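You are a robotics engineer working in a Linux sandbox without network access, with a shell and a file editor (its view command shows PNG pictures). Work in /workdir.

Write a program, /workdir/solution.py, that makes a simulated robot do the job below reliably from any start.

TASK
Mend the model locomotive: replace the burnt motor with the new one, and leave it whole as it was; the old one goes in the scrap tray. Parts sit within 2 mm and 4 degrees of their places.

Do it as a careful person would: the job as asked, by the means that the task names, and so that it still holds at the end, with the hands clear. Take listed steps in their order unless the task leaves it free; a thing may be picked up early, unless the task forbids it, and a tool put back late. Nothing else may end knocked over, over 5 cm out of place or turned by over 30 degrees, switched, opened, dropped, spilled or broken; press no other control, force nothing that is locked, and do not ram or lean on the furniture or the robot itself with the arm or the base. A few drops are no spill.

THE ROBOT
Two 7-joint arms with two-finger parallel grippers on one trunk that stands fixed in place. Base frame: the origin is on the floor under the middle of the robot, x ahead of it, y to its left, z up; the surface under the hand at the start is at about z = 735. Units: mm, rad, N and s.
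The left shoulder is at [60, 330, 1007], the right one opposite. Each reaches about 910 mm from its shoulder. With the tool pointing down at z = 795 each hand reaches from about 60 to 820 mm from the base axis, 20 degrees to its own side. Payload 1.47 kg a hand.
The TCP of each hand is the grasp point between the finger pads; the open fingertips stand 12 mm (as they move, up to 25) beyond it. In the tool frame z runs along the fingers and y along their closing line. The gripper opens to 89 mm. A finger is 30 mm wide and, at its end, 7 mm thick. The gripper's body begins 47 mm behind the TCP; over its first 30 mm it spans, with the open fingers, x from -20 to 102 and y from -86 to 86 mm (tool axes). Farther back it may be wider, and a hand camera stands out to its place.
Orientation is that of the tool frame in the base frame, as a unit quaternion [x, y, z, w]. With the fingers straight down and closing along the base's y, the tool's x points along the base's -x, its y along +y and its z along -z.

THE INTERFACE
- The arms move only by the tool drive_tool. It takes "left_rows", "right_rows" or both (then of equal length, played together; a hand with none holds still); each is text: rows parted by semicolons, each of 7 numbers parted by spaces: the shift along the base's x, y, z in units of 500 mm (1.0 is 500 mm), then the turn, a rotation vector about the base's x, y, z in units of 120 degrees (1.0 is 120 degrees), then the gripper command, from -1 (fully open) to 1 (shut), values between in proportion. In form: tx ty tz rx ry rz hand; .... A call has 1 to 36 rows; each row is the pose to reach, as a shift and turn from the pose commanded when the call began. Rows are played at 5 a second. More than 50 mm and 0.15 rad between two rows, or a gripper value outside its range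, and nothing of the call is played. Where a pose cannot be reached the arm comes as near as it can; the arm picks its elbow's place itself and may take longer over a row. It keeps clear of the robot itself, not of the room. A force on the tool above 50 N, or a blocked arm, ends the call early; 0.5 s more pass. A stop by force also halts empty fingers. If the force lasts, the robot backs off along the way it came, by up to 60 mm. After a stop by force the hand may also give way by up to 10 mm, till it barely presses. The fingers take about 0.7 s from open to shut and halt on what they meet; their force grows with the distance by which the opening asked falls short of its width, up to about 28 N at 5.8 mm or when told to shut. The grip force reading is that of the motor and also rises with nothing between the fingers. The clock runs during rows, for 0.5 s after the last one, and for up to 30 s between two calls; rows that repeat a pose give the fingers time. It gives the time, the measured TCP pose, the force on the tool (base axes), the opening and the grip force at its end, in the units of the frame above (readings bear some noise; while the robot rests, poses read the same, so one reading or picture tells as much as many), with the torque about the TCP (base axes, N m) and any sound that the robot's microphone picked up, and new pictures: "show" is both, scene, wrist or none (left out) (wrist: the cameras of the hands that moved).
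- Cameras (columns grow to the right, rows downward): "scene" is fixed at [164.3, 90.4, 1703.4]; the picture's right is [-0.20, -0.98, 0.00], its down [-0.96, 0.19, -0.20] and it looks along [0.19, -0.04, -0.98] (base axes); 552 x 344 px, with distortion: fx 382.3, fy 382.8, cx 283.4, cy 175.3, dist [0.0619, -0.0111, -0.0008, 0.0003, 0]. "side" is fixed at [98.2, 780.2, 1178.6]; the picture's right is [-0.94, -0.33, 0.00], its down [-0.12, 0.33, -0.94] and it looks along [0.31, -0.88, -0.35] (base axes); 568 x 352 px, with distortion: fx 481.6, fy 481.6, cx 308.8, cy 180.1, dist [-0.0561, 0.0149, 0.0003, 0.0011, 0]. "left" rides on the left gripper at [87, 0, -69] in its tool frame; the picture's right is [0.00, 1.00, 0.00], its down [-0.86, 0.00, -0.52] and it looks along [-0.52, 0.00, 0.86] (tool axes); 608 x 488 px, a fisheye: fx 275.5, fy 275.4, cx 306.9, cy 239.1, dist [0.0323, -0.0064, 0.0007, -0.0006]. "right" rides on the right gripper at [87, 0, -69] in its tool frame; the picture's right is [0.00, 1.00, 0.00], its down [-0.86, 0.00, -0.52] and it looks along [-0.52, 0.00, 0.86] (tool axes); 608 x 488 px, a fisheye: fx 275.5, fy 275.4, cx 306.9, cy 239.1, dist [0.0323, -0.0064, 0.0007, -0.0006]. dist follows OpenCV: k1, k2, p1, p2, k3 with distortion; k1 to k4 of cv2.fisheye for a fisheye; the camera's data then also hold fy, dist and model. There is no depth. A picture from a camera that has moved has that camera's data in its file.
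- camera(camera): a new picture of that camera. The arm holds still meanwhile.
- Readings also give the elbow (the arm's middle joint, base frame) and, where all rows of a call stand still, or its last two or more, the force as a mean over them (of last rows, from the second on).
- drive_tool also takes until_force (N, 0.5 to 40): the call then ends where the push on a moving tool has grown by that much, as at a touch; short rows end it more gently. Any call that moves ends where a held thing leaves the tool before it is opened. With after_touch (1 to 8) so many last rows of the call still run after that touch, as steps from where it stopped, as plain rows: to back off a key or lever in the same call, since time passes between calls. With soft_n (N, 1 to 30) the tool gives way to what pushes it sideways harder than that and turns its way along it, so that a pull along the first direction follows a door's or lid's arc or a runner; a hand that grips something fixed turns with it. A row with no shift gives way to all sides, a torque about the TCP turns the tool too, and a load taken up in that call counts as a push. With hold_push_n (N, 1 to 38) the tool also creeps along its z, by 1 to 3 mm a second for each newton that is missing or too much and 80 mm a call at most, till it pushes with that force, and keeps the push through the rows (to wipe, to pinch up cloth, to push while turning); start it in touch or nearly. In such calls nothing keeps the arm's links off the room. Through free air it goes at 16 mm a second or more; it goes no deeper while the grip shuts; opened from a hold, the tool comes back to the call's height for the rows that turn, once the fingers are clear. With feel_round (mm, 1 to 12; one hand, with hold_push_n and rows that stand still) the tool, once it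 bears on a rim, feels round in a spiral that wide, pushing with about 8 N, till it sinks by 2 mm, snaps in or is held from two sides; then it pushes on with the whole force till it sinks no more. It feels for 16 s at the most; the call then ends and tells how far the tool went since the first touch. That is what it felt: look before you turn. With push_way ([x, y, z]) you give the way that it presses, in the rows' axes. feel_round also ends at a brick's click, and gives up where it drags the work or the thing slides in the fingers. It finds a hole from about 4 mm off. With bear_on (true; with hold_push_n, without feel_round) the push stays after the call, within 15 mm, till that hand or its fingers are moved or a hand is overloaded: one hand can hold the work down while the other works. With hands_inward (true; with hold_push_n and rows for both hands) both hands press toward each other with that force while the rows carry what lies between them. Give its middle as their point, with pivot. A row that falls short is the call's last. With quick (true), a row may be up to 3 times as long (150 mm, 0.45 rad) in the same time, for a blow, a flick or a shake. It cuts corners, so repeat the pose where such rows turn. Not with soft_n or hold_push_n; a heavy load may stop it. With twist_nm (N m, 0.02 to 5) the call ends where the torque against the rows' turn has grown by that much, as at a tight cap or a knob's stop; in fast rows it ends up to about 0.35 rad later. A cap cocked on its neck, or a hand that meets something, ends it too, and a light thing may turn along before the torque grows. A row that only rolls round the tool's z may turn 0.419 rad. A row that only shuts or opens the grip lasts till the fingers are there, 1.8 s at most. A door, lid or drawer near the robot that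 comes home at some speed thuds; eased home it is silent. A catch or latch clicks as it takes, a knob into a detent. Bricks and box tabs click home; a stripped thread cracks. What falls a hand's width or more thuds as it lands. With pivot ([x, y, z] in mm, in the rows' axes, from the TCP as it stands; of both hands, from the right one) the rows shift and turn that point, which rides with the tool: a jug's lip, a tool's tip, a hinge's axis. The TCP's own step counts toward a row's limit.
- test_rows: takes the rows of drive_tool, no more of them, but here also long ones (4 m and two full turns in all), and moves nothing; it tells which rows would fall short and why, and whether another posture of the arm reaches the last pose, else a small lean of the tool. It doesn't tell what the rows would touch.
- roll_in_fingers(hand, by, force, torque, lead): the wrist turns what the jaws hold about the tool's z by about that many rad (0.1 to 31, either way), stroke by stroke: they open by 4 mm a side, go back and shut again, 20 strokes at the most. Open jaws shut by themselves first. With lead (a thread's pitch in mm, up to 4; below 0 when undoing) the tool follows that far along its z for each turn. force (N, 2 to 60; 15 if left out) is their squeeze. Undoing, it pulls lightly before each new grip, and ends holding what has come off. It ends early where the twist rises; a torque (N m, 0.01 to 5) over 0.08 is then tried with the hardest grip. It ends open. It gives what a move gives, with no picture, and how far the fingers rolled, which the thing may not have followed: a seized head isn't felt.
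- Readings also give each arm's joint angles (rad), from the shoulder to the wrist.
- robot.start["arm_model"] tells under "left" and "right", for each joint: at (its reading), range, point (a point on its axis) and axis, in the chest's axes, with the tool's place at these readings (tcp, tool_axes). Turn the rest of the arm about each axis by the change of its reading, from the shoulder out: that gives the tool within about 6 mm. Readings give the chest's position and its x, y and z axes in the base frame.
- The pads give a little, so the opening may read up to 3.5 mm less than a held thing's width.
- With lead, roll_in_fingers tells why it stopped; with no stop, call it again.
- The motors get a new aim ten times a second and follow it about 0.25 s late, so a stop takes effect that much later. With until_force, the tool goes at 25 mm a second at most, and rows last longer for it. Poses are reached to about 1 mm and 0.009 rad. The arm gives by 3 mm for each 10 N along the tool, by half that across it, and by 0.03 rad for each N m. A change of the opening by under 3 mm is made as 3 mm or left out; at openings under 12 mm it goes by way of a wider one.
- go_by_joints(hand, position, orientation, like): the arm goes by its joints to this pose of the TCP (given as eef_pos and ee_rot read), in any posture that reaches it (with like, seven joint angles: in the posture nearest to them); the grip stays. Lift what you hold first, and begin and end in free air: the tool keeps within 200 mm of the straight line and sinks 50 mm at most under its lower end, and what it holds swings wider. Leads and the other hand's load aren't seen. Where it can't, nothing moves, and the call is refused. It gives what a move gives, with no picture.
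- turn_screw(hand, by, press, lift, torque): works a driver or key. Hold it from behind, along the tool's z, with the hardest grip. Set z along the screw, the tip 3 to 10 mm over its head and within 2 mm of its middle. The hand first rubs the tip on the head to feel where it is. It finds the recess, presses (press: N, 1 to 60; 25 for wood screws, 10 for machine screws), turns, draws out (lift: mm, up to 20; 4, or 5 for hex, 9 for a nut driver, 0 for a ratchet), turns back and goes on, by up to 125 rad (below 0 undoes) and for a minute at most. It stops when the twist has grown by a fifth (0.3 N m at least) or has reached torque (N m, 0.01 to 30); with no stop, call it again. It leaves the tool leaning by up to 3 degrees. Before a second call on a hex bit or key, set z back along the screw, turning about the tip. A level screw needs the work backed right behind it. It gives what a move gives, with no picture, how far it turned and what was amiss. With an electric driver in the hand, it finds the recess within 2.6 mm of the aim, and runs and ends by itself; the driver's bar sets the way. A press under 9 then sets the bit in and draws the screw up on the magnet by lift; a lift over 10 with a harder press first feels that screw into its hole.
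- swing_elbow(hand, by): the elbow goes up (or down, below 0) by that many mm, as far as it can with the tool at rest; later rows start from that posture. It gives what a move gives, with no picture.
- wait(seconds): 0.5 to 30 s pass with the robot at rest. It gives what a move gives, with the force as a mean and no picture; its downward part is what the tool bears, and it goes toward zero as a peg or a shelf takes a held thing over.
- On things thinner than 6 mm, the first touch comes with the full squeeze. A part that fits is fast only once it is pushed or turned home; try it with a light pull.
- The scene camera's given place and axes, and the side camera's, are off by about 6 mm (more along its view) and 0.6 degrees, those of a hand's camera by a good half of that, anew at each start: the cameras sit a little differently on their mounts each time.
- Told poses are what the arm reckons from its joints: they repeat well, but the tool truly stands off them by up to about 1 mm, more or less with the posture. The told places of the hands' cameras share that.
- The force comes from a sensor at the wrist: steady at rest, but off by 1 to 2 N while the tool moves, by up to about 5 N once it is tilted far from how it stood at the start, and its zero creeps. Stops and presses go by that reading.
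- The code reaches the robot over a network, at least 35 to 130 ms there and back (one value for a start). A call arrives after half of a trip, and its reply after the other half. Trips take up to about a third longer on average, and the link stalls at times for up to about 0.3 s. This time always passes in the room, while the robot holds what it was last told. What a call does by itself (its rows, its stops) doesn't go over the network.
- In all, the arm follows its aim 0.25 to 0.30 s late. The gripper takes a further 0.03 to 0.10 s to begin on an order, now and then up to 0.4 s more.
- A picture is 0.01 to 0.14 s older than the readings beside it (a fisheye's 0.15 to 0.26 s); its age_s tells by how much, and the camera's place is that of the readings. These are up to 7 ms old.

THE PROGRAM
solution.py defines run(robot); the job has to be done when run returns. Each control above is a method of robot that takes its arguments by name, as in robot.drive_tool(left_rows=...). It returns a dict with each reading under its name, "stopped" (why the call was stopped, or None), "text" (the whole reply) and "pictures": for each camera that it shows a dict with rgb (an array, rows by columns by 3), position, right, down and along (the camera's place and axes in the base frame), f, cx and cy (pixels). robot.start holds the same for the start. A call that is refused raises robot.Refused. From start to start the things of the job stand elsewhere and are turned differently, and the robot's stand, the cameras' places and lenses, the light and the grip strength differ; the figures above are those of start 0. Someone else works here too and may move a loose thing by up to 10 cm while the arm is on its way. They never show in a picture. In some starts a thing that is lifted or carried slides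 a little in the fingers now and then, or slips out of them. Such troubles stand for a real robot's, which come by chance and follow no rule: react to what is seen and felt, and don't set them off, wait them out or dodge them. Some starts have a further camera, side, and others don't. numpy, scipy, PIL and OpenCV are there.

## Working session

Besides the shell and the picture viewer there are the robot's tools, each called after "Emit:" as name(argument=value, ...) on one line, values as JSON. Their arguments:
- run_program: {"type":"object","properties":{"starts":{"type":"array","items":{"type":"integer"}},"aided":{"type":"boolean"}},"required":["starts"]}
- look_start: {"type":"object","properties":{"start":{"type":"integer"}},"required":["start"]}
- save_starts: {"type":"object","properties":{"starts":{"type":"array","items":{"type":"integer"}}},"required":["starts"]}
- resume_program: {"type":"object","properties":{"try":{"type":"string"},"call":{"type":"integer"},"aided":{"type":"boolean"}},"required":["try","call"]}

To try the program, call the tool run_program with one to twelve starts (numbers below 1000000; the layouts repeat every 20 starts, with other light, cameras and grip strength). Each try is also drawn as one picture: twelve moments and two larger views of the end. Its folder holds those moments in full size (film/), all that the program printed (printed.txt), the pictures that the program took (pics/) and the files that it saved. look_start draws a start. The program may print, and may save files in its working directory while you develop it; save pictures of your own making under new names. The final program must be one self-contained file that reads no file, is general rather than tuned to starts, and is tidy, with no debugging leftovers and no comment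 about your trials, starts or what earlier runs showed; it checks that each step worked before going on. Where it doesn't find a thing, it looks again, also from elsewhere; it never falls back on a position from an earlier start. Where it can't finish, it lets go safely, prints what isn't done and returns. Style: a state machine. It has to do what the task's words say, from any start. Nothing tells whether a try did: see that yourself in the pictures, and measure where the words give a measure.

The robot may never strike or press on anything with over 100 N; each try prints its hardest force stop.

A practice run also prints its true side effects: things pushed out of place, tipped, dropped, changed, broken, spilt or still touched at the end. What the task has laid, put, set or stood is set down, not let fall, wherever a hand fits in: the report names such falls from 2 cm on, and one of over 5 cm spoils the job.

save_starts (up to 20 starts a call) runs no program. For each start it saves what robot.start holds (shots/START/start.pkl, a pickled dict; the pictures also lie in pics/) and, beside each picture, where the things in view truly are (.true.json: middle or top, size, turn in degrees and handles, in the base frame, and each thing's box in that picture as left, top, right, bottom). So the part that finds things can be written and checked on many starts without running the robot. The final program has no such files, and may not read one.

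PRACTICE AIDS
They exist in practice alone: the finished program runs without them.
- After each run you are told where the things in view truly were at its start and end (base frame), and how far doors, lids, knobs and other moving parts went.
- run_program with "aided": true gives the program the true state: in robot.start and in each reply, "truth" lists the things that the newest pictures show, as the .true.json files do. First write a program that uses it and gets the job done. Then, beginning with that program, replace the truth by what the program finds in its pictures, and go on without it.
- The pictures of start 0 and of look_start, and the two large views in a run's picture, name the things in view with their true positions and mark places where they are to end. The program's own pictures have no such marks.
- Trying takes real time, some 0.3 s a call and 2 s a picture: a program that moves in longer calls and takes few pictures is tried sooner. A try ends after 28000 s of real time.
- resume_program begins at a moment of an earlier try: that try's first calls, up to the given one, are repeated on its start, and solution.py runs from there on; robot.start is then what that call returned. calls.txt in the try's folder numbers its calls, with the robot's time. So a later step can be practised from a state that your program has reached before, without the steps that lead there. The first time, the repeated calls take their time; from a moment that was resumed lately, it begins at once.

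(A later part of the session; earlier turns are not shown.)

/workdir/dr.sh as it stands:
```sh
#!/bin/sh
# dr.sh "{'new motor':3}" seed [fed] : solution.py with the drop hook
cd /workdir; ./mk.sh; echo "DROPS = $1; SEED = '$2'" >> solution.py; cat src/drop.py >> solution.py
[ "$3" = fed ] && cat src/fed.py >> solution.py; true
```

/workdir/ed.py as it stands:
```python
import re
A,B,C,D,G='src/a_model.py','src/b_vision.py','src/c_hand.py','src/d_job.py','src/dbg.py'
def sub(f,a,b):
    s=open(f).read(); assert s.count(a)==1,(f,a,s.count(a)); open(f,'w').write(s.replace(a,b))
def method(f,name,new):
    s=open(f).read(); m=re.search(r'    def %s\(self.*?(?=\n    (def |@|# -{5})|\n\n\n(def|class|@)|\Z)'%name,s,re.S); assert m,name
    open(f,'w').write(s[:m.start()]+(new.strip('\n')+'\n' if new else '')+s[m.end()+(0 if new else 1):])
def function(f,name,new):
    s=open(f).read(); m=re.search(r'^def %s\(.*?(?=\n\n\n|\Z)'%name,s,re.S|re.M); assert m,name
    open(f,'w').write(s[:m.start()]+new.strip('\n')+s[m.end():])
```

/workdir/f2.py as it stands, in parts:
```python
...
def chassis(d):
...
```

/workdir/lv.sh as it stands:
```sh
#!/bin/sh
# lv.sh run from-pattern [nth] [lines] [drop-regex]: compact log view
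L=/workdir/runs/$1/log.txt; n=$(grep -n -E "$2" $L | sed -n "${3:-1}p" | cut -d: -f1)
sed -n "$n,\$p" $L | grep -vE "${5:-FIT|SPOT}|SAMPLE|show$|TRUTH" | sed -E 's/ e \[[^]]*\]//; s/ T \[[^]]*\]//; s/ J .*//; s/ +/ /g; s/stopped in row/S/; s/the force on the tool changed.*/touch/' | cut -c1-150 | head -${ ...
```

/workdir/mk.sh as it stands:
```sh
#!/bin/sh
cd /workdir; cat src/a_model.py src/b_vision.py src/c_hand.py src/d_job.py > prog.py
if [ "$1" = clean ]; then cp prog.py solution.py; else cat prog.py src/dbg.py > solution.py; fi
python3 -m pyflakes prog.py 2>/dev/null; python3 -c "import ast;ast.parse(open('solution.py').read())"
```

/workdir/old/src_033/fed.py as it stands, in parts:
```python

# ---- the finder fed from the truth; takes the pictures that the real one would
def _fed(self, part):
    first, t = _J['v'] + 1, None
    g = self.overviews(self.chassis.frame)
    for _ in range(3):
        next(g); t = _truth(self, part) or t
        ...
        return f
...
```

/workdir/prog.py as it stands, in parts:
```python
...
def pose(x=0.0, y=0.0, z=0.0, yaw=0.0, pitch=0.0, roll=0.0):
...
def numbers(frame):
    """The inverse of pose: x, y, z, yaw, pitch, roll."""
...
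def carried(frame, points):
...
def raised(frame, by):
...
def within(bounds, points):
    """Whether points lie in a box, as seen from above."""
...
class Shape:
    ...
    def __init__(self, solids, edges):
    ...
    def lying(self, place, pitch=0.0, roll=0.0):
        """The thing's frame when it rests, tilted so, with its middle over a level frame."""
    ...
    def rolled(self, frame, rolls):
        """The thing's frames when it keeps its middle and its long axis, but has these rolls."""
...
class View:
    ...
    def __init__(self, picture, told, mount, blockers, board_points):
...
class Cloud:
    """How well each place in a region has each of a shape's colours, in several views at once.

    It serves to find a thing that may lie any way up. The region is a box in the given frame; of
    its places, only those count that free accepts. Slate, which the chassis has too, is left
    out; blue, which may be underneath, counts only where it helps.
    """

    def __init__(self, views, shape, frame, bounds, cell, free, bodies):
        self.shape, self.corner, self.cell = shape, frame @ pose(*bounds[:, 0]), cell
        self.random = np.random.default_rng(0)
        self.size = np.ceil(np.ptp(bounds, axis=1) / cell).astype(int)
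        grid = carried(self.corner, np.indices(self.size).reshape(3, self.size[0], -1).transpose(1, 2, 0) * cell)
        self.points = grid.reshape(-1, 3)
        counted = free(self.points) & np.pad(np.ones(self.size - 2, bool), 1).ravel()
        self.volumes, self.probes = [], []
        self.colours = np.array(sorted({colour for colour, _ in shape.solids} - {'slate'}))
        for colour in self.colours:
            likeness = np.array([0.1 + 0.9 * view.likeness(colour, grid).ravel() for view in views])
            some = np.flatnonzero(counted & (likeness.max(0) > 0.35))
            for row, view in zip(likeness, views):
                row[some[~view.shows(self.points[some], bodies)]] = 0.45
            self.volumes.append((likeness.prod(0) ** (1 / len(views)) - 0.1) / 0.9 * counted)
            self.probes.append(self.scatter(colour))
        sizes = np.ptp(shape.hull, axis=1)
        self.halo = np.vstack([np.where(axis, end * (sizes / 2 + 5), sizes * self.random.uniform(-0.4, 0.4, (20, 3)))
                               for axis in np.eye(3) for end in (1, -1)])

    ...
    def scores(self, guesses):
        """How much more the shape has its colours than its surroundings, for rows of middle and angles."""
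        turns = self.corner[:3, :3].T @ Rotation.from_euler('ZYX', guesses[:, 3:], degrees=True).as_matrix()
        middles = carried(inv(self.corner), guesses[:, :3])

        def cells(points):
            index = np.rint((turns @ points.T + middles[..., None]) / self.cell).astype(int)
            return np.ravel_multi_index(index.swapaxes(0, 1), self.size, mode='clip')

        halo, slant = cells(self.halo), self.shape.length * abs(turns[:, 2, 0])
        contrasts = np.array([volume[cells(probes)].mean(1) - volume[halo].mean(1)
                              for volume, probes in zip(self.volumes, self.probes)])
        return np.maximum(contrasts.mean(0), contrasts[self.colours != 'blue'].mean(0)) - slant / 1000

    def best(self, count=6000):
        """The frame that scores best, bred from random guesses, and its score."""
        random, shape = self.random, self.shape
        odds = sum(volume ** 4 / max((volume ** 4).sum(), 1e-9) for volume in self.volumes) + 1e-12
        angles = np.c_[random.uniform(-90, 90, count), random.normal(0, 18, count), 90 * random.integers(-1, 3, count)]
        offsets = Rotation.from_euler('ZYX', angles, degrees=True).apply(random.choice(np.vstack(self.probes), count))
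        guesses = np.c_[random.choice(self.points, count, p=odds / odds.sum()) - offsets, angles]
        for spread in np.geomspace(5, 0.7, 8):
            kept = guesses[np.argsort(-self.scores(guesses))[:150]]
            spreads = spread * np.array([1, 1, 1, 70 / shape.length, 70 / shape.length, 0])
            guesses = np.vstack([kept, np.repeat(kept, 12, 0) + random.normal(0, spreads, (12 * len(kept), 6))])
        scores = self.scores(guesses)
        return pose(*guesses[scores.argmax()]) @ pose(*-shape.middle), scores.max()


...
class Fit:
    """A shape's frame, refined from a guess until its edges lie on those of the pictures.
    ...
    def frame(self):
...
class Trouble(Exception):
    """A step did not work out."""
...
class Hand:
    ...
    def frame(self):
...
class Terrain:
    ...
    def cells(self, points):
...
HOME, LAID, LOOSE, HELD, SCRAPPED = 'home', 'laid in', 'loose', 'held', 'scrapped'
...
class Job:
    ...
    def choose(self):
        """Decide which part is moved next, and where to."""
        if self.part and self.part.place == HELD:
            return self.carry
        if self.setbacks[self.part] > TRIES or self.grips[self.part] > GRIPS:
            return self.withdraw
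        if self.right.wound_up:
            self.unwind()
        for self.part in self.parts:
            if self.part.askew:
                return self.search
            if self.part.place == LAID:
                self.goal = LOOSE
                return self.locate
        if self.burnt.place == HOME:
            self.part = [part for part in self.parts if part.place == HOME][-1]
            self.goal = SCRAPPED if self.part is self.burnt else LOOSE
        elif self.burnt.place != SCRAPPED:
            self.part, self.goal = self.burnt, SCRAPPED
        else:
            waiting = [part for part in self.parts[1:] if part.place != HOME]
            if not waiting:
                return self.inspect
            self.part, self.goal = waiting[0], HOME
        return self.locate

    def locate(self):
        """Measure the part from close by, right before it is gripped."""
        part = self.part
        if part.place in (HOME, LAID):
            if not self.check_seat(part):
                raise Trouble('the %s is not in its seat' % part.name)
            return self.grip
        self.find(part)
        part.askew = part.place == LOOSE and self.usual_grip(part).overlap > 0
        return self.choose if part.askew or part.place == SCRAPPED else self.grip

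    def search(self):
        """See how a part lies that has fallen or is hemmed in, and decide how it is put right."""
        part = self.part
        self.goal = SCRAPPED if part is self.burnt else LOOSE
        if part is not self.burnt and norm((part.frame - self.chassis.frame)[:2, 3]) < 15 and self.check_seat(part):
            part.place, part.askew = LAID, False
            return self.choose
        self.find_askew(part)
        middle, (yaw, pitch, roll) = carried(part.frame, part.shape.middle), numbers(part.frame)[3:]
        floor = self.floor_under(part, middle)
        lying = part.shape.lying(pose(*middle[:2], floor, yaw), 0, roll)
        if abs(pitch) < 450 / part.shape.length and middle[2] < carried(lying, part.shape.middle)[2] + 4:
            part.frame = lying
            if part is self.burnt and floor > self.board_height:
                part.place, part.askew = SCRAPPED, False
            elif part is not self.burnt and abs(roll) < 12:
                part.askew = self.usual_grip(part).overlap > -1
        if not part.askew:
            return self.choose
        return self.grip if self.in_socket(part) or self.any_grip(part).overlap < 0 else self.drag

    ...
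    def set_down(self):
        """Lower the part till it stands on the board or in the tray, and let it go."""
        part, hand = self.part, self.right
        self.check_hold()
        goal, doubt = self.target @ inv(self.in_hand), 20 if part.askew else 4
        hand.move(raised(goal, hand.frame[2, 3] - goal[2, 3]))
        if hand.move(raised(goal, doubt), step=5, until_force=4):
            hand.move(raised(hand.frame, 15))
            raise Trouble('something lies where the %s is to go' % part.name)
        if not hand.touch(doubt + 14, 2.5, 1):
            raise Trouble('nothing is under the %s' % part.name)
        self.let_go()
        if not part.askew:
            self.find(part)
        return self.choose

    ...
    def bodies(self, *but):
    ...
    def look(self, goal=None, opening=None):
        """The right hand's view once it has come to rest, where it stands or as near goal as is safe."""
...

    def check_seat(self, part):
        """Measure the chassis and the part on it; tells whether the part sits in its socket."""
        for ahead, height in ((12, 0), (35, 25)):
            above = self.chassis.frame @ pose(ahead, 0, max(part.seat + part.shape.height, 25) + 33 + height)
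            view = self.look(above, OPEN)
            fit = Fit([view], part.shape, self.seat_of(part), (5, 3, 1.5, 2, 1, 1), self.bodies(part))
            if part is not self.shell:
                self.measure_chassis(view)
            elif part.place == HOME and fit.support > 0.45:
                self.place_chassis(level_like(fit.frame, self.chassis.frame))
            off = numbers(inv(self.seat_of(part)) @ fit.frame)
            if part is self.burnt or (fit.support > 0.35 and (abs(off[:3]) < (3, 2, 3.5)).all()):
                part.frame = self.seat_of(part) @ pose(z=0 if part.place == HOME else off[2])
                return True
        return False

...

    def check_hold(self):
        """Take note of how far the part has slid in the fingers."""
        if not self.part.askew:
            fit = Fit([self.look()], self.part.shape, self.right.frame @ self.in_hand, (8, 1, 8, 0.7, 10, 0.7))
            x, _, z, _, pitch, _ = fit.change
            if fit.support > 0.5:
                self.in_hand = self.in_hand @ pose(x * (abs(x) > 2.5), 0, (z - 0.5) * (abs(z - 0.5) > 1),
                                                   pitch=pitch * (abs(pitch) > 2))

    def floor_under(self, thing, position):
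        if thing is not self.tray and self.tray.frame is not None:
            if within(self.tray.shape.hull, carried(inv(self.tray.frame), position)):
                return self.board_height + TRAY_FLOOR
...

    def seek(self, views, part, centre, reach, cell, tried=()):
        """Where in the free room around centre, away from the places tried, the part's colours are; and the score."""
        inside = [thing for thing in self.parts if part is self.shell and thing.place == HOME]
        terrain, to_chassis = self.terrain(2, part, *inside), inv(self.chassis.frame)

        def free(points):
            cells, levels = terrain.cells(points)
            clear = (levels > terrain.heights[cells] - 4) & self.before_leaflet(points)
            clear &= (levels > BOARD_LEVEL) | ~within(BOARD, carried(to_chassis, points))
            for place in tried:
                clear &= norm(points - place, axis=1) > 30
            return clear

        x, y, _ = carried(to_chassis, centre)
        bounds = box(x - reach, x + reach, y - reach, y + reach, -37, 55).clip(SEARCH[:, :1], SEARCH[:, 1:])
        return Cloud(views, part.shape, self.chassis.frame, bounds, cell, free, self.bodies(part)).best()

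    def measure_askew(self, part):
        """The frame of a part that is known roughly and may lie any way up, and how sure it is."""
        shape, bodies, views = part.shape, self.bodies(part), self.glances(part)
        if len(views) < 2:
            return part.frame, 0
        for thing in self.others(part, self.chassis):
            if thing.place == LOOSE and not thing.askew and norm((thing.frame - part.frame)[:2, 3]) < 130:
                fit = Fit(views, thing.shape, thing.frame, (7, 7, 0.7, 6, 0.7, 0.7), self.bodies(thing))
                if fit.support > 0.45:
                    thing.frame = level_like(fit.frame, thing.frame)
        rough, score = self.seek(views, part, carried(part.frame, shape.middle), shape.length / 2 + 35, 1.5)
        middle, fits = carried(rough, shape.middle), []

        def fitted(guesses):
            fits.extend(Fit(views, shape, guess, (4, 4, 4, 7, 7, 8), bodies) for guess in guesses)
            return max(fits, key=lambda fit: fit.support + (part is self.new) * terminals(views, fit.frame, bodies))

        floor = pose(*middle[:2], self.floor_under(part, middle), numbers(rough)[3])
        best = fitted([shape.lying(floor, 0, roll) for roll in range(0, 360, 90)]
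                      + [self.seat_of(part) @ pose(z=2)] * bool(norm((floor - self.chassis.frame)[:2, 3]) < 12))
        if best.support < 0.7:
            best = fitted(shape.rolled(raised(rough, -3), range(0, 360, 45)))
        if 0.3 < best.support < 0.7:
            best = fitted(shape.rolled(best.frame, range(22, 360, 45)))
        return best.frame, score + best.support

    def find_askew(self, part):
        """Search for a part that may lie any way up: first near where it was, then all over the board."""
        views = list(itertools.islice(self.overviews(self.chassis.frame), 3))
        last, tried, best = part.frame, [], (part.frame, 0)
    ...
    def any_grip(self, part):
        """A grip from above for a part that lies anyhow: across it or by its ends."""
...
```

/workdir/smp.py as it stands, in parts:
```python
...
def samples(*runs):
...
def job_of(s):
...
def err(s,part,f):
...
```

```bash
cd /workdir; grep -E "^(DROP|FOUND)" runs/043_start82/log.txt | cut -c1-170 | head -12;  grep -E "^(DROP|FOUND)" runs/043_start79/log.txt | grep weight | cut -c1-170; cat t20.py
```

```text
DROP decoder loose at (array([ 60.1, -78.1, -16.6]), 'yaw', -90.0, 'tilt', 61) call 115
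FOUND decoder at [ 60. -78. -17.] err [1. 0. 1.] yaw+1 pitch+0 roll+67 tilt 67/61 scores 1.17 v 14 call 134
FOUND decoder at [-174.  -55.  -16.] err [ 0. -0.  0.] yaw+1 pitch+0 roll+0 tilt 0/0 scores 1.71 v 22 call 183
DROP burnt motor scrapped at (array([ 41. ,  39. , -16.6]), 'yaw', -87.0, 'tilt', 90) call 234
FOUND burnt motor at [ 41.  39. -17.] err [-0. -0.  0.] yaw-0 pitch+0 roll+91 tilt 91/90 scores 1.46 v 34 call 253
FOUND burnt motor at [ 66.  39. -17.] err [ 0. -0.  0.] yaw-0 pitch+0 roll+91 tilt 91/90 scores 1.53 v 41 call 274
FOUND burnt motor at [125.  38. -17.] err [ 0. -0.  0.] yaw-0 pitch+0 roll+89 tilt 89/90 scores 1.55 v 48 call 295
FOUND burnt motor at [188.  37. -17.] err [-1.  1. -2.] yaw+0 pitch-0 roll+90 tilt 90/90 scores 1.54 v 55 call 312
FOUND burnt motor at [ 37.  98. -13.] err [-0. -0.  0.] yaw+0 pitch-0 roll+90 tilt 90/90 scores 1.63 v 61 call 347
DROP new motor home at (array([ -5.2, -76.9, -16.6]), 'yaw', 127.0, 'tilt', 90) call 359
FOUND new motor at [ -6. -78. -17.] err [-0. -0.  0.] yaw-0 pitch-0 roll-91 tilt 91/90 scores 1.48 v 72 call 387
FOUND new motor at [-208.   15.  -15.] err [-0. -1.  0.] yaw+1 pitch+0 roll+0 tilt 1/0 scores 1.46 v 80 call 437
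DROP weight home at (array([-28.1,   0.2,  28.9]), 'yaw', -90.0, 'tilt', 2) call 457
import sys,pickle,cv2,numpy as np
d=sys.argv[1]; ims=[]
for n in sys.argv[2:]:
    p=pickle.load(open('runs/%s/v%03d.pkl'%(d,int(n)),'rb')); im=cv2.imdecode(p['png'],1)[:400,60:550,::-1]; im=(255*(im/255.)**0.75).astype(np.uint8).copy(); cv2.putText(im,n,(5,20),0,0.7,(0,255,255),2); ims.append(im)
c=3 if len(ims)>4 else len(ims)
while len(ims)%c: ims.append(ims[0]*0)
cv2.imwrite('m.png',np.vstack([np.hstack(ims[i:i+c]) for i in range(0,len(ims),c)]))
```

```bash
cd /workdir; ./lv.sh 043_start80 "STATE carry shell" 1 22 "SPOT" | cut -c1-125 | sed -E 's/ L[-0-9.]+//'; echo ....; n=$(grep -c "^DROP" runs/043_start80/log.txt); ./lv.sh 043_start80 "^DROP" $n 32 "SPOT| r n| l n" | cut -c1-135
```

```text
STATE carry shell t=116.6
 64 r n3 [ 449.8 14.9 845.2 -269.8 -0.1 0.2] F [ 0.1 0. -0.6] w 36.0 
 65 r n12 [ 514.5 -142.3 845.8 -269.8 -0.1 0.2] F [-0.1 -0.1 -0.4] w 36.0 
 66 r n1 [ 513.4 -141.6 842.1 -270.4 -0.1 -0.4] F [ 0.1 0. -0.4] w 36.0 
 67 r n10 [ 514.2 -142.1 794. -269.8 -0.3 -0. ] F [-0.2 -0.1 0.6] w 36.4 S 10 (right hand): touch
TROUBLE carry something is in the way
STATE recover shell t=124.6
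 68 l n1 [449.8 349.6 943.2 89.8 62.2 -0.5] F [ 2. -1.8 0.5] w 44.0 
STATE survey shell t=125.4
 69 r n14 [ 513.9 -142.6 998.6 -269.8 -0.1 0.2] F [ 0.2 -0.1 -0.5] w 36.4 
 70 r n10 [ 429.6 -34.9 997.4 -269.9 -0.2 -0.2] F [ 0. 0. -0.3] w 36.4 
 72 r n9 [ 379.7 85.3 999. -269.9 0.6 -0.1] F [ 0.1 0.1 -0.2] w 36.4 
STATE choose shell t=138.0
STATE carry shell t=138.0
 74 r n21 [ 514.9 -142.2 845.4 -270.5 -0.3 0. ] F [-0.2 -0.3 -0.5] w 36.4 
 75 r n1 [ 513.8 -142.2 842.4 -269.8 -0.2 -0. ] F [0. 0. 0.2] w 0.0 S 1 (right hand): the held thing left the tool; the 
TROUBLE carry the right hand was stopped: S 1 (right hand): the held thing left the tool; the commanded pose is now the measu
STATE recover shell t=144.6
 76 l n1 [449.9 349.7 943.4 89.8 62.2 -0.5] F [ 1.8 -1.7 0.3] w 44.0 
 77 r n3 [ 513.2 -142.4 877.2 -270. -0.2 -0.1] F [-0.2 0. -0.1] w 0.0 
STATE survey shell t=146.6
 78 r n9 [ 513.6 -142.4 998.6 -270. -0.2 -0.1] F [ 0.2 -0.1 -0.2] w 0.0 
....
DROP new motor home at (array([-59. , 33.8, -14.4]), 'yaw', -89.0, 'tilt', 0) call 335
TROUBLE carry the right hand was stopped: the held thing left the tool (hook)
STATE recover new motor t=624.8
STATE survey new motor t=626.8
STATE choose new motor t=631.0
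STATE search new motor t=631.0
 FIT v68 h20 [448.8 13.3 764.3 90.1 -0. -0. ] chg [-1.7 0.1 -0.1 0. -0. -0. ] sup 0.38 slack 5 1.5
 FIT v68 h19 [448.7 14.5 768.4 90.2 -0. 0. ] chg [-0.5 0.1 -0. 0.1 -0. 0. ] sup 0.84 slack 5 0.4
STATE choose new motor t=636.5
STATE locate new motor t=636.5
 FIT v69 h20 [449. 17.5 764.5 90.1 0. 0. ] chg [ 3. -0.3 0.1 -0. 0. 0. ] sup 0.10 slack 5 1.5
 FIT v69 h19 [448.7 14.7 768.5 90.1 -0. 0. ] chg [ 0.2 -0. 0.1 -0. -0. 0. ] sup 0.86 slack 5 0.4
 FIT v70 h20 [448.9 10.1 764.3 90.1 -0.1 0. ] chg [-4.6 -0.1 -0.1 -0. -0.1 0. ] sup 0.33 slack 5 1.5
 FIT v70 h19 [448.7 14.3 768.4 90.1 -0. 0. ] chg [-0.3 0. 0. -0. -0. 0. ] sup 0.85 slack 5 0.4
TROUBLE locate the new motor is not in its seat
STATE recover new motor t=642.3
STATE survey new motor t=644.5
STATE choose new motor t=649.4
STATE locate new motor t=649.4
 FIT v72 h20 [449. 18.1 764.6 90.1 0.1 0. ] chg [ 3.8 -0.3 0.2 -0. 0.1 0. ] sup 0.10 slack 5 1.5
 FIT v72 h19 [448.9 14.8 768.4 90.1 -0. 0. ] chg [ 0.4 -0.2 0. 0. -0. 0. ] sup 0.84 slack 5 0.4
 FIT v73 h20 [448.7 9.9 764.3 90.1 -0.1 -0. ] chg [-4.8 0.2 -0.1 -0. -0.1 -0. ] sup 0.33 slack 5 1.5
 FIT v73 h19 [448.6 14.2 768.4 90.1 -0. 0. ] chg [-0.6 0.3 0. -0. -0. 0. ] sup 0.84 slack 5 0.4
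TROUBLE locate the new motor is not in its seat
STATE recover new motor t=658.2
STATE survey new motor t=660.4
STATE choose new motor t=665.2
STATE locate new motor t=665.2
 FIT v75 h20 [449. 8. 764. 90.1 -0.1 0. ] chg [-6.2 -0.4 -0.4 -0. -0.1 0. ] sup 0.22 slack 5 1.5
 FIT v75 h19 [448.8 14.4 768.4 90.1 -0. 0. ] chg [ 0.2 -0.2 0. -0. -0. 0. ] sup 0.81 slack 5 0.4
 FIT v76 h20 [448.9 9.4 764.3 90. -0.1 0. ] chg [-5. -0.2 -0.1 -0.1 -0.1 0. ] sup 0.40 slack 5 1.5
 FIT v76 h19 [448.7 14.2 768.4 90.1 -0. 0. ] chg [-0.2 0.1 -0. -0. -0. 0. ] sup 0.86 slack 5 0.4
```

```bash
cd /workdir; grep -E "^(DROP|FOUND|STATE|TROUBLE)" runs/043_start82/log.txt | grep -vE "choose|survey|recover" | sed -E 's/ J .*//' | cut -c1-140 | sed -n '/DROP weight/,$p' | head -24; grep -n -E "TRUTH" runs/043_start82/log.txt | sed -E 's/(shell|decoder|burnt|tray)\[[^]]*\] y[-0-9.]+ t[0-9]+//g; s/ +/ /g' | sed -n '84,100p' | cut -c1-150
```

```text
736: TRUTH new[385, -193, 754] y-90.0 t0 bridge[305, 199, 755] y-90.0 t0 chassis[399, 14, 770] y-90.0 t0 
739: TRUTH new[385, -193, 754] y-90.0 t0 bridge[305, 199, 755] y-90.0 t0 chassis[399, 14, 770] y-90.0 t0 
742: TRUTH new[385, -193, 754] y-90.0 t0 bridge[305, 199, 755] y-90.0 t0 chassis[399, 14, 770] y-90.0 t0 
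755: TRUTH new[385, -193, 754] y-90.0 t0 bridge[305, 199, 755] y-90.0 t0 chassis[399, 14, 770] y-90.0 t0 
776: TRUTH new[396, -21, 792] y-90.0 t54 bridge[305, 199, 755] y-90.0 t0 chassis[399, 14, 770] y-90.0 t0 
785: TRUTH new[396, -21, 792] y-90.0 t54 bridge[305, 199, 755] y-90.0 t0 chassis[399, 14, 770] y-90.0 t0 
791: TRUTH new[396, -21, 792] y-90.0 t54 bridge[305, 199, 755] y-90.0 t0 chassis[399, 14, 770] y-90.0 t0 
797: TRUTH new[396, -21, 792] y-90.0 t54 bridge[305, 199, 755] y-90.0 t0 chassis[399, 14, 770] y-90.0 t0 
800: TRUTH new[396, -21, 792] y-90.0 t54 bridge[305, 199, 755] y-90.0 t0 chassis[399, 14, 770] y-90.0 t0
803: TRUTH new[396, -21, 792] y-90.0 t54 bridge[305, 199, 755] y-90.0 t0 chassis[399, 14, 770] y-90.0 t0 
806: TRUTH new[396, -21, 792] y-90.0 t54 bridge[305, 199, 755] y-90.0 t0 chassis[399, 14, 770] y-90.0 t0
809: TRUTH new[396, -21, 792] y-90.0 t54 bridge[305, 199, 755] y-90.0 t0 chassis[399, 14, 770] y-90.0 t0 
812: TRUTH new[396, -21, 792] y-90.0 t54 bridge[305, 199, 755] y-90.0 t0 chassis[399, 14, 770] y-90.0 t0 
815: TRUTH new[396, -21, 792] y-90.0 t54 bridge[305, 199, 755] y-90.0 t0 chassis[399, 14, 770] y-90.0 t0 
839: TRUTH new[396, -21, 792] y-90.0 t54 bridge[305, 199, 755] y-90.0 t0 chassis[399, 14, 770] y-90.0 t0
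842: TRUTH new[396, -21, 792] y-90.0 t54 bridge[305, 199, 755] y-90.0 t0 chassis[399, 14, 770] y-90.0 t0
845: TRUTH new[396, -21, 792] y-90.0 t54 bridge[305, 199, 755] y-90.0 t0 chassis[399, 14, 770] y-90.0 t0
```

```bash
cd /workdir; grep -E "^(DROP|FOUND|SAMPLE)" runs/043_start82/log.txt | tail -18 | sed -E "s/\{.*\}//" | cut -c1-150 | head -6; cat fin2.py; python3 - <<'EOF'
import re,glob,collections
S=collections.defaultdict(list)
for f in sorted(glob.glob('/workdir/runs/0[34][19]_start1??/log.txt')):
    st=''
    for l in open(f):
        if l.startswith('STATE'): st,part=l.split()[1:3]; first=True
        m=re.match(r'\s+FIT .* sup (\S+) slack 5 1.5',l)
        if m and first: S[st,part].append(float(m[1])); first=False
for k,v in S.items(): print(k,len(v),sorted(v)[:4],'median',sorted(v)[len(v)//2])
EOF
```

```text
FOUND new motor at [-208.   15.  -15.] err [-0. -1.  0.] yaw+1 pitch+0 roll+0 tilt 1/0 scores 1.46 v 80 call 437
DROP new motor home at (array([-35.6,   3.2,  23.4]), 'yaw', -90.0, 'tilt', 54) call 447
SAMPLE new motor 91 108  call 495 guess [399.6, 14.8, 743.6, 90.2, 0.0, 0.0]
FOUND new motor at [-36.   3.  23.] err [  4.  36. -38.] yaw+0 pitch+0 roll+0 tilt 0/54 scores 0.63 0.67 0.79 0.78 v 91 call 495
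SAMPLE new motor 112 130  call 547 guess [399.6, 14.8, 743.6, 90.2, 0.0, 0.0]
FOUND new motor at [-36.   3.  23.] err [  4.  36. -38.] yaw+0 pitch+0 roll+0 tilt 0/54 scores 0.56 0.54 0.76 0.60 v 112 call 547
from smp import *
import prog
S=samples(*sys.argv[1].split(','))
for s in S:
    if len(sys.argv)>2 and not re.search(sys.argv[2],s['name']): continue
    job,views=job_of(s); part=job.part; t0=time.time(); log=[]
    if s['guess']: part.frame=pose(*s['guess'])
    g=norm((part.frame[:3,3]-s['truth']['centre'])[:2])
    def gl(p):
        m=carried(p.frame,p.shape.middle); rest=views[3:]
        def sc(v):
            px=v.project(m[None])[0]; return norm(px-(304,200))+norm(v.camera[:3,3]-m)
        return sorted(rest,key=sc)[:4]
    job.overviews=lambda a: iter(views[:3]); job.glances=gl
    m=job.measure_askew
    def mm(p):
        d=norm(carried(p.frame,p.shape.middle)-s['truth']['centre']); f,sc=m(p); log.append('%.0f:%.2f'%(d,sc)); return f,sc
    job.measure_askew=mm
    try: job.find_askew(part); print(err(s,part,part.frame),'g%.0f'%g,*log,'%.0fs'%(time.time()-t0),flush=True)
    except Trouble as e: print(s['dir'],s['first'],e,*log)
('locate', 'shell') 20 [0.62, 0.63, 0.65, 0.66] median 0.76
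('locate', 'decoder') 21 [0.7, 0.86, 0.88, 0.88] median 0.91
('locate', 'weight') 21 [0.6, 0.88, 0.94, 0.95] median 1.0
('locate', 'burnt') 21 [0.36, 0.36, 0.37, 0.41] median 0.48
('press', 'new') 20 [0.4, 0.45, 0.46, 0.48] median 0.56
('press', 'weight') 20 [0.85, 0.89, 0.91, 0.93] median 0.96
('press', 'decoder') 21 [0.61, 0.62, 0.62, 0.64] median 0.82
('press', 'shell') 20 [0.64, 0.68, 0.7, 0.71] median 0.77
('inspect', 'shell') 20 [0.65, 0.66, 0.66, 0.68] median 0.77
('search', 'weight') 1 [0.96] median 0.96
```

```bash
cd /workdir; python3 t20.py 043_start82 89 91 94 95 96 97; cat smp.py
```

```text
import glob,re,ast,pickle
from t9 import *
def samples(*runs):
    out=[]
    for r in runs:
        for d in sorted(glob.glob('runs/%s_start*'%r)):
            last=None
            for l in open(d+'/log.txt'):
                m=re.match(r'SAMPLE (.*?) (\d+) (\d+) (\{.*\}) call (\d+)(?: guess (.*))?',l)
                if m:
                    t=ast.literal_eval(m.group(4)); key=(m.group(1),t['centre'],t['tilt'])
                    if key!=last: out.append(dict(dir=d,name=m.group(1),first=int(m.group(2)),last=int(m.group(3)),truth=t,call=int(m.group(5)),guess=m.group(6) and ast.literal_eval(m.group(6))))
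                    last=key
    return out
class FakeRobot:
    start=pickle.load(open('shots/2/start.pkl','rb')); Refused=RuntimeError
def job_of(s):
    views=[];
    for k in range(s['first'],s['last']+1):
        v,d=load('%s/v%03d.pkl'%(s['dir'],k)); views.append(v)
        if k==s['first']: d0=d
    job=Job(FakeRobot)
    for t in [job.chassis,job.tray,*job.parts]: t.frame,t.place=d0['things'][t.name]
    job.part=next(p for p in job.parts if p.name==s['name']); job.part.askew=True
    if job.part.frame is None: job.part.frame=pose(*s['truth']['centre'])
    return job,views
def err(s,part,f):
    t=s['truth']; n=numbers(f); m=carried(f,part.shape.middle)
    return '%-11s %s:%-3d d%s yaw%+4.0f pitch%+4.0f roll%+4.0f tilt%4.0f/%3d'%(s['name'],s['dir'][5:].replace('_start','/'),s['first'],(m-t['centre']).round().astype(int),(n[3]-t['yaw']+90)%180-90,n[4],n[5],tilt(f),t['tilt'])
```

View /workdir/m.png

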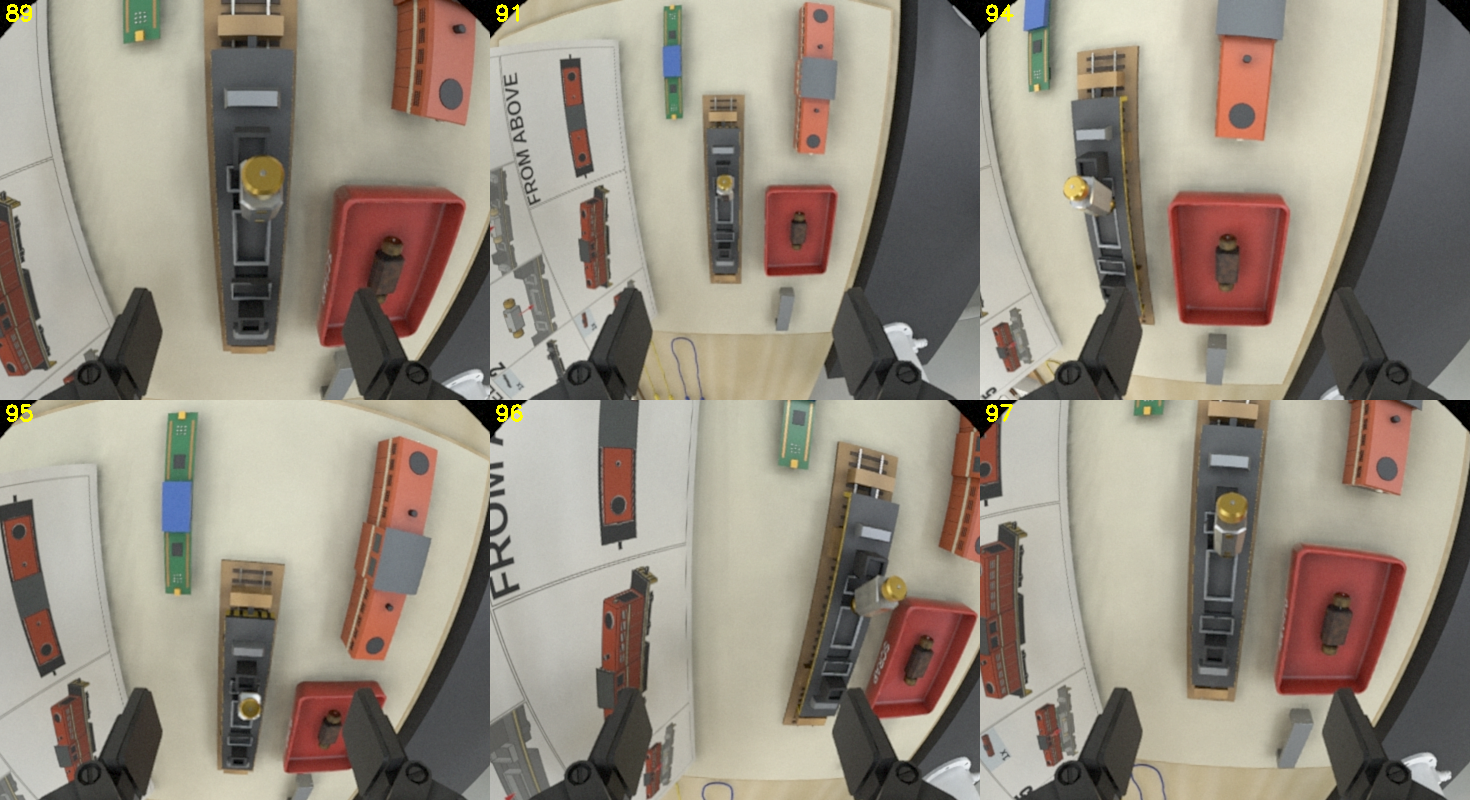

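```bash
cd /workdir; python3 - <<'EOF'
from ed import *
sub(D, """            if not self.check_seat(part):
                raise Trouble('the %s is not in its seat' % part.name)
            return self.grip
""", """            if self.check_seat(part):
                return self.grip
            if part.place == LAID:
                part.place = LOOSE
            raise Trouble('the %s is not in its seat' % part.name)
""")
sub(D, """        if part is not self.burnt and norm((part.frame - self.chassis.frame)[:2, 3]) < 15 and self.check_seat(part):
""", """        over_seat = norm((part.frame - self.chassis.frame)[:2, 3]) < 15
        if over_seat and part is not self.burnt and self.check_seat(part, 0.5):
""")
sub(D, "def check_seat(self, part):", "def check_seat(self, part, support=0.35):")
sub(D, "(fit.support > 0.35 and (abs(off[:3])", "(fit.support > support and (abs(off[:3])")
method(D, 'check_hold', '''
    def check_hold(self):
        """Take note of how far the part has slid in the fingers; tells whether it has."""
        if self.part.askew:
            return False
        fit = Fit([self.look()], self.part.shape, self.right.frame @ self.in_hand, (8, 1, 8, 0.7, 10, 0.7))
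        x, z, pitch = fit.change[::2] - (0, 0.5, 0)
        slide = pose(x * (abs(x) > 2.5), 0, z * (abs(z) > 1), pitch=pitch * (abs(pitch) > 2))
        if fit.support > 0.5:
            self.in_hand = self.in_hand @ slide
        return fit.support > 0.5 and not np.allclose(slide, pose())
''')
sub(D, """                self.goal = LOOSE
        else:
""", """                self.goal = LOOSE
            if self.check_hold():
                return self.carry
        else:
""")
EOF
./mk.sh; (python3 fin2.py 043,042 'new motor' > /tmp/f_old.txt 2>&1 &) ; mkdir -p /tmp/w && cp fin2.py smp.py t9.py off.py /tmp/w/ 2>/dev/null; head -8 t9.py; sleep 100; cat /tmp/f_old.txt | cut -c1-130
```

```text
import pickle,sys,time
from prog import *
np.set_printoptions(precision=1,suppress=True,linewidth=200)
def load(f,mount=None):
    d=pickle.load(open(f,'rb')); pic=dict(d['pic'],rgb=cv2.imdecode(d['png'],1)); h=d['hand']
    ch=d['things']['chassis'][0]
    if ch is None: ch=pose(450,0,769,90)
    v=View(pic,d['told'],d['mount'] if mount is None else mount,[(h,hand_boxes(d['w'])[3:]+[[-3,3],[-1.5,1.5],[-3,0]])],carried(ch,box_skin(BOARD,12)))
new motor   043/79:42  d[ 0 -1  1] yaw  +0 pitch  -1 roll  +1 tilt   1/  0 g41 3:1.40 4s
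new motor   043/79:49  d[0 0 1] yaw  +1 pitch  -1 roll  -1 tilt   1/  0 g1 2:1.39 3s
new motor   043/79:58  d[ 0 -1  1] yaw  -0 pitch  +0 roll  +0 tilt   0/  0 g51 4:1.45 3s
new motor   043/79:65  d[0 0 1] yaw  +1 pitch  +0 roll  +1 tilt   1/  0 g0 4:1.35 3s
new motor   043/79:74  d[0 0 1] yaw  +2 pitch  -0 roll  -0 tilt   0/  0 g56 3:1.41 4s
new motor   043/80:51  d[0 0 0] yaw  -0 pitch  +0 roll -89 tilt  89/ 90 g38 2:1.47 4s
new motor   043/80:59  d[0 0 0] yaw  +0 pitch  -0 roll  +1 tilt   1/  0 g0 3:1.49 3s
new motor   043/81:58  d[1 1 1] yaw  -1 pitch  -0 roll +89 tilt  89/ 90 g78 4:1.46 4s
new motor   043/81:65  d[0 1 1] yaw  -0 pitch  -0 roll +90 tilt  90/ 90 g11 2:1.37 4s
new motor   043/81:73  d[0 0 1] yaw  +0 pitch  -0 roll  -1 tilt   1/  0 g1 4:1.37 3s
new motor   043/81:82  d[0 0 1] yaw  -0 pitch  -0 roll  -1 tilt   1/  0 g55 4:1.45 3s
new motor   043/81:91  d[1 0 1] yaw  +0 pitch  -0 roll  -0 tilt   0/  0 g2 4:1.44 4s
new motor   043/82:72  d[0 0 0] yaw  -0 pitch  -0 roll -90 tilt  90/ 90 g76 8:1.49 3s
new motor   043/82:80  d[ 0 -1  0] yaw  +1 pitch  +0 roll  -0 tilt   0/  0 g0 3:1.46 5s
runs/043_start82 91 the new motor is not to be found 40:0.60 246:0.69 208:0.62 147:0.69
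new motor   042/76:39  d[0 2 1] yaw  -0 pitch  +0 roll  -0 tilt   0/  0 g47 2:1.41 4s
new motor   042/76:50  d[0 1 0] yaw  +1 pitch  -0 roll+180 tilt 180/180 g69 6:1.43 4s
new motor   042/76:58  d[0 1 1] yaw  +0 pitch  -0 roll  -0 tilt   0/  0 g1 4:1.48 4s
new motor   042/76:69  d[0 1 0] yaw  +1 pitch  +0 roll +90 tilt  90/ 90 g43 4:1.53 4s
new motor   042/76:76  d[0 1 1] yaw  +0 pitch  +0 roll +90 tilt  90/ 90 g10 3:1.46 8s
```

```bash
cd /workdir; cat > t36.py <<'EOF'
from smp import *
import prog
s=[s for s in samples('043') if s['first']==91 and '82' in s['dir']][0]
job,views=job_of(s); part=job.part
clouds=[]
b=Cloud.best
def best(self,*a): clouds.append(self); return b(self,*a)
Cloud.best=best
c=np.array(s['truth']['centre'])
for vs,reach,cell in ((views[:3],87,3.5),(views[3:7],62,1.5)):
    f,sc=job.seek(vs,part,c if cell<2 else np.array(s['guess'][:3]),reach,cell)
    print('best',carried(f,part.shape.middle)-c,numbers(f)[3:],'%.2f'%sc)
    rng=np.random.default_rng(1)
    g=np.array([[*c,90,54,0]])+rng.normal(0,[1.5,1.5,1.5,4,4,0],(2000,6)); sc=clouds[-1].scores(g); print('near truth',g[sc.argmax()]-[*c,0,0,0],'%.2f'%sc.max())
fr=pose(*c,90,54,0)@pose(*-part.shape.middle)
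for g in part.shape.rolled(fr,range(0,360,45)):
    f=Fit(views[3:7],part.shape,g,(4,4,4,7,7,8),job.bodies(part)); print(numbers(f.frame)[3:],'%.2f'%f.support,end=' | ')
EOF
python3 t36.py
```

```text
best [  0.5 -36.3  18.2] [ -90.9    2.9 -180. ] 0.27
near truth [ 1.4 -4.3  0.  85.6 62.   0. ] 0.19
best [ 9.1  4.7 15.9] [ 63.2   7.6 -90. ] 0.25
near truth [ 0.1 -1.9  1.8 96.2 56.2  0. ] 0.18
[90.4 53.2 -0.1] 0.76 | [94.5 50.7 48.9] 0.47 | [88.7 54.6 88.4] 0.52 | [ 94.3  54.5 138.4] 0.48 | [ 90.1  53.8 178.1] 0.58 | [  87.    54.9 -138.3] 0.46 | [ 93.   55.2 -87. ] 0.45 | [ 86.8  52.8 -48.4] 0.53 | 
```

```bash
cd /workdir; pkill -f fin2.py; cp -r src old/src_044a; python3 - <<'EOF'
from ed import *
sub(B, """    out; blue, which may be underneath, counts only where it helps.
""", """    out; blue, which may be underneath, counts only where it helps. lean is the pitch that is expected.
""")
sub(B, """    def __init__(self, views, shape, frame, bounds, cell, free, bodies):
        self.shape, self.corner, self.cell = shape, frame @ pose(*bounds[:, 0]), cell
""", """    def __init__(self, views, shape, frame, bounds, cell, free, bodies, lean):
        self.shape, self.corner, self.cell, self.lean = shape, frame @ pose(*bounds[:, 0]), cell, lean
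""")
sub(B, """        halo, slant = cells(self.halo), self.shape.length * abs(turns[:, 2, 0])
""", """        halo, off_lean = cells(self.halo), self.shape.length * np.radians(abs(guesses[:, 4] - self.lean))
""")
sub(B, "- slant / 1000", "- off_lean / (200 if self.lean else 1000)")
sub(B, """        angles = np.c_[random.uniform(-90, 90, count), random.normal(0, 18, count), 90 * random.integers(-1, 3, count)]
""", """        angles = np.c_[random.uniform(-180, 180, count), random.normal(self.lean, 18, count),
                       90 * random.integers(-1, 3, count)]
""")
sub(D, "def seek(self, views, part, centre, reach, cell, tried=()):", "def seek(self, views, part, centre, reach, cell, tried=(), lean=0):")
sub(D, "free, self.bodies(part)).best()", "free, self.bodies(part), lean).best()")
sub(D, """            best = fitted(shape.rolled(best.frame, range(22, 360, 45)))
""", """            best = fitted(shape.rolled(best.frame, range(22, 360, 45)))
        for lean in (35, 60):
            if best.support < 0.7 and part.two_way and within(self.chassis.shape.hull, off_chassis):
                leaning = self.seek(views, part, middle, shape.length, 1.5, lean=lean)[0]
                best = fitted(shape.rolled(leaning, range(0, 360, 45)))
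""")
sub(D, """        middle, fits = carried(rough, shape.middle), []
""", """        middle, fits = carried(rough, shape.middle), []
        off_chassis = carried(inv(self.chassis.frame), middle)
""")
sub(D, "bool(norm((floor - self.chassis.frame)[:2, 3]) < 12)", "bool(norm(off_chassis[:2]) < 12)")
EOF
./mk.sh; sed -i "s/if len(sys.argv)>2 and not re.search(sys.argv\[2\],s\['name'\])/if len(sys.argv)>2 and not re.search(sys.argv[2],'%s %s:%d'%(s['name'],s['dir'],s['first']))/" fin2.py; python3 fin2.py 043 '82:91'
```

```text
runs/043_start82 91 the new motor is not to be found 41:0.64 247:0.73 208:0.61 190:0.86
```

```bash
cd /workdir; cat > t37.py <<'EOF'
from smp import *
import prog
s=[s for s in samples('043') if s['first']==91 and '82' in s['dir']][0]
job,views=job_of(s); part=job.part
c=np.array(s['truth']['centre'])
sk=job.seek
def seek(*a,**k):
    f,sc=sk(*a,**k); print('seek',k,carried(f,part.shape.middle)-c,numbers(f)[3:],'%.2f'%sc); return f,sc
job.seek=seek
part.frame=pose(*s['guess']); part.frame,_=job.seek(views[:3],part,part.frame[:3,3],87,3.5)
job.glances=lambda p: views[3:7]
f,sc=job.measure_askew(part); print(err(s,part,f),sc)
for lean in (35,50,60): job.seek(views[3:7],part,c,40,1.5,lean=lean)
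EOF
python3 t37.py
```

```text
seek {} [ -0.7 -36.6  20.5] [ -94.3   -0.1 -180. ] 0.28
seek {} [11.1  5.9 17.4] [ 59.  -1. 180.] 0.25
seek {'lean': 35} [  1.4 -30.6   0. ] [-86.2  35.  180. ] 0.26
seek {'lean': 60} [-7.9 -7.5  1.4] [143.3  59.4   0. ] 0.25
new motor   043/82:91  d[ 12   7 -38] yaw -31 pitch  +1 roll -23 tilt  23/ 54 0.751948184917464
seek {'lean': 35} [  2.7 -29.9   6.3] [-87.4  35.6 180. ] 0.25
seek {'lean': 50} [11.6 -6.5  2.5] [ 26.4  49.6 180. ] 0.25
seek {'lean': 60} [ 8.1 -7.   1.4] [39.3 60.4 -0. ] 0.26
```

```bash
cd /workdir; cp old/src_044a/*.py src/; python3 - <<'EOF'
from ed import *
sub(D, """            best = fitted(shape.rolled(raised(rough, -3), range(0, 360, 45)))
""", """            best = fitted(shape.rolled(raised(rough, -3), range(0, 360, 45)))
        if best.support < 0.7 and part.two_way and within(self.chassis.shape.hull, on_deck):
            # A motor that falls on the deck may stand leaning against one of the decoder's towers.
            best = fitted(shape.lying(self.chassis.frame @ pose(yaw=end) @ pose(-34), pitch, roll)
                          for end, pitch, roll in itertools.product((0, 180), (30, 43, 56), (0, 90)))
""")
sub(D, """        middle, fits = carried(rough, shape.middle), []
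""", """        middle, fits = carried(rough, shape.middle), []
        on_deck = carried(inv(self.chassis.frame), middle)
""")
sub(D, "bool(norm((floor - self.chassis.frame)[:2, 3]) < 12)", "bool(norm(on_deck[:2]) < 12)")
EOF
./mk.sh; python3 fin2.py 043 '82:91'; cat > t38.py <<'EOF'
from smp import *
s=[s for s in samples('043') if s['first']==91 and '82' in s['dir']][0]
job,views=job_of(s); part=job.part
part.frame=pose(*s['guess']); part.frame,_=job.seek(views[:3],part,part.frame[:3,3],87,3.5)
job.glances=lambda p: views[3:7]
part.frame,sc=job.measure_askew(part); print(err(s,part,part.frame),sc)
g=job.any_grip(part); print(numbers(inv(job.chassis.frame)@g.frame),g.width,g.opening,g.overlap)
EOF
python3 t38.py
```

```text
new motor   043/82:91  d[0 0 0] yaw  +0 pitch +53 roll  -1 tilt  53/ 54 g36 40:0.99 246:0.69 208:0.62 147:0.69 19s
new motor   043/82:91  d[0 0 0] yaw  +0 pitch +53 roll  -1 tilt  53/ 54 0.9864942484559942
[-23.4   3.2  34.7 179.9   0.    0. ] 16.321279678917854 36.321279678917854 -4.642812447687788
```

```bash
cd /workdir; ./dr.sh "{'decoder':2,'new motor':3,'weight':1,'burnt motor':1}" e
```

```text
(no output)
```

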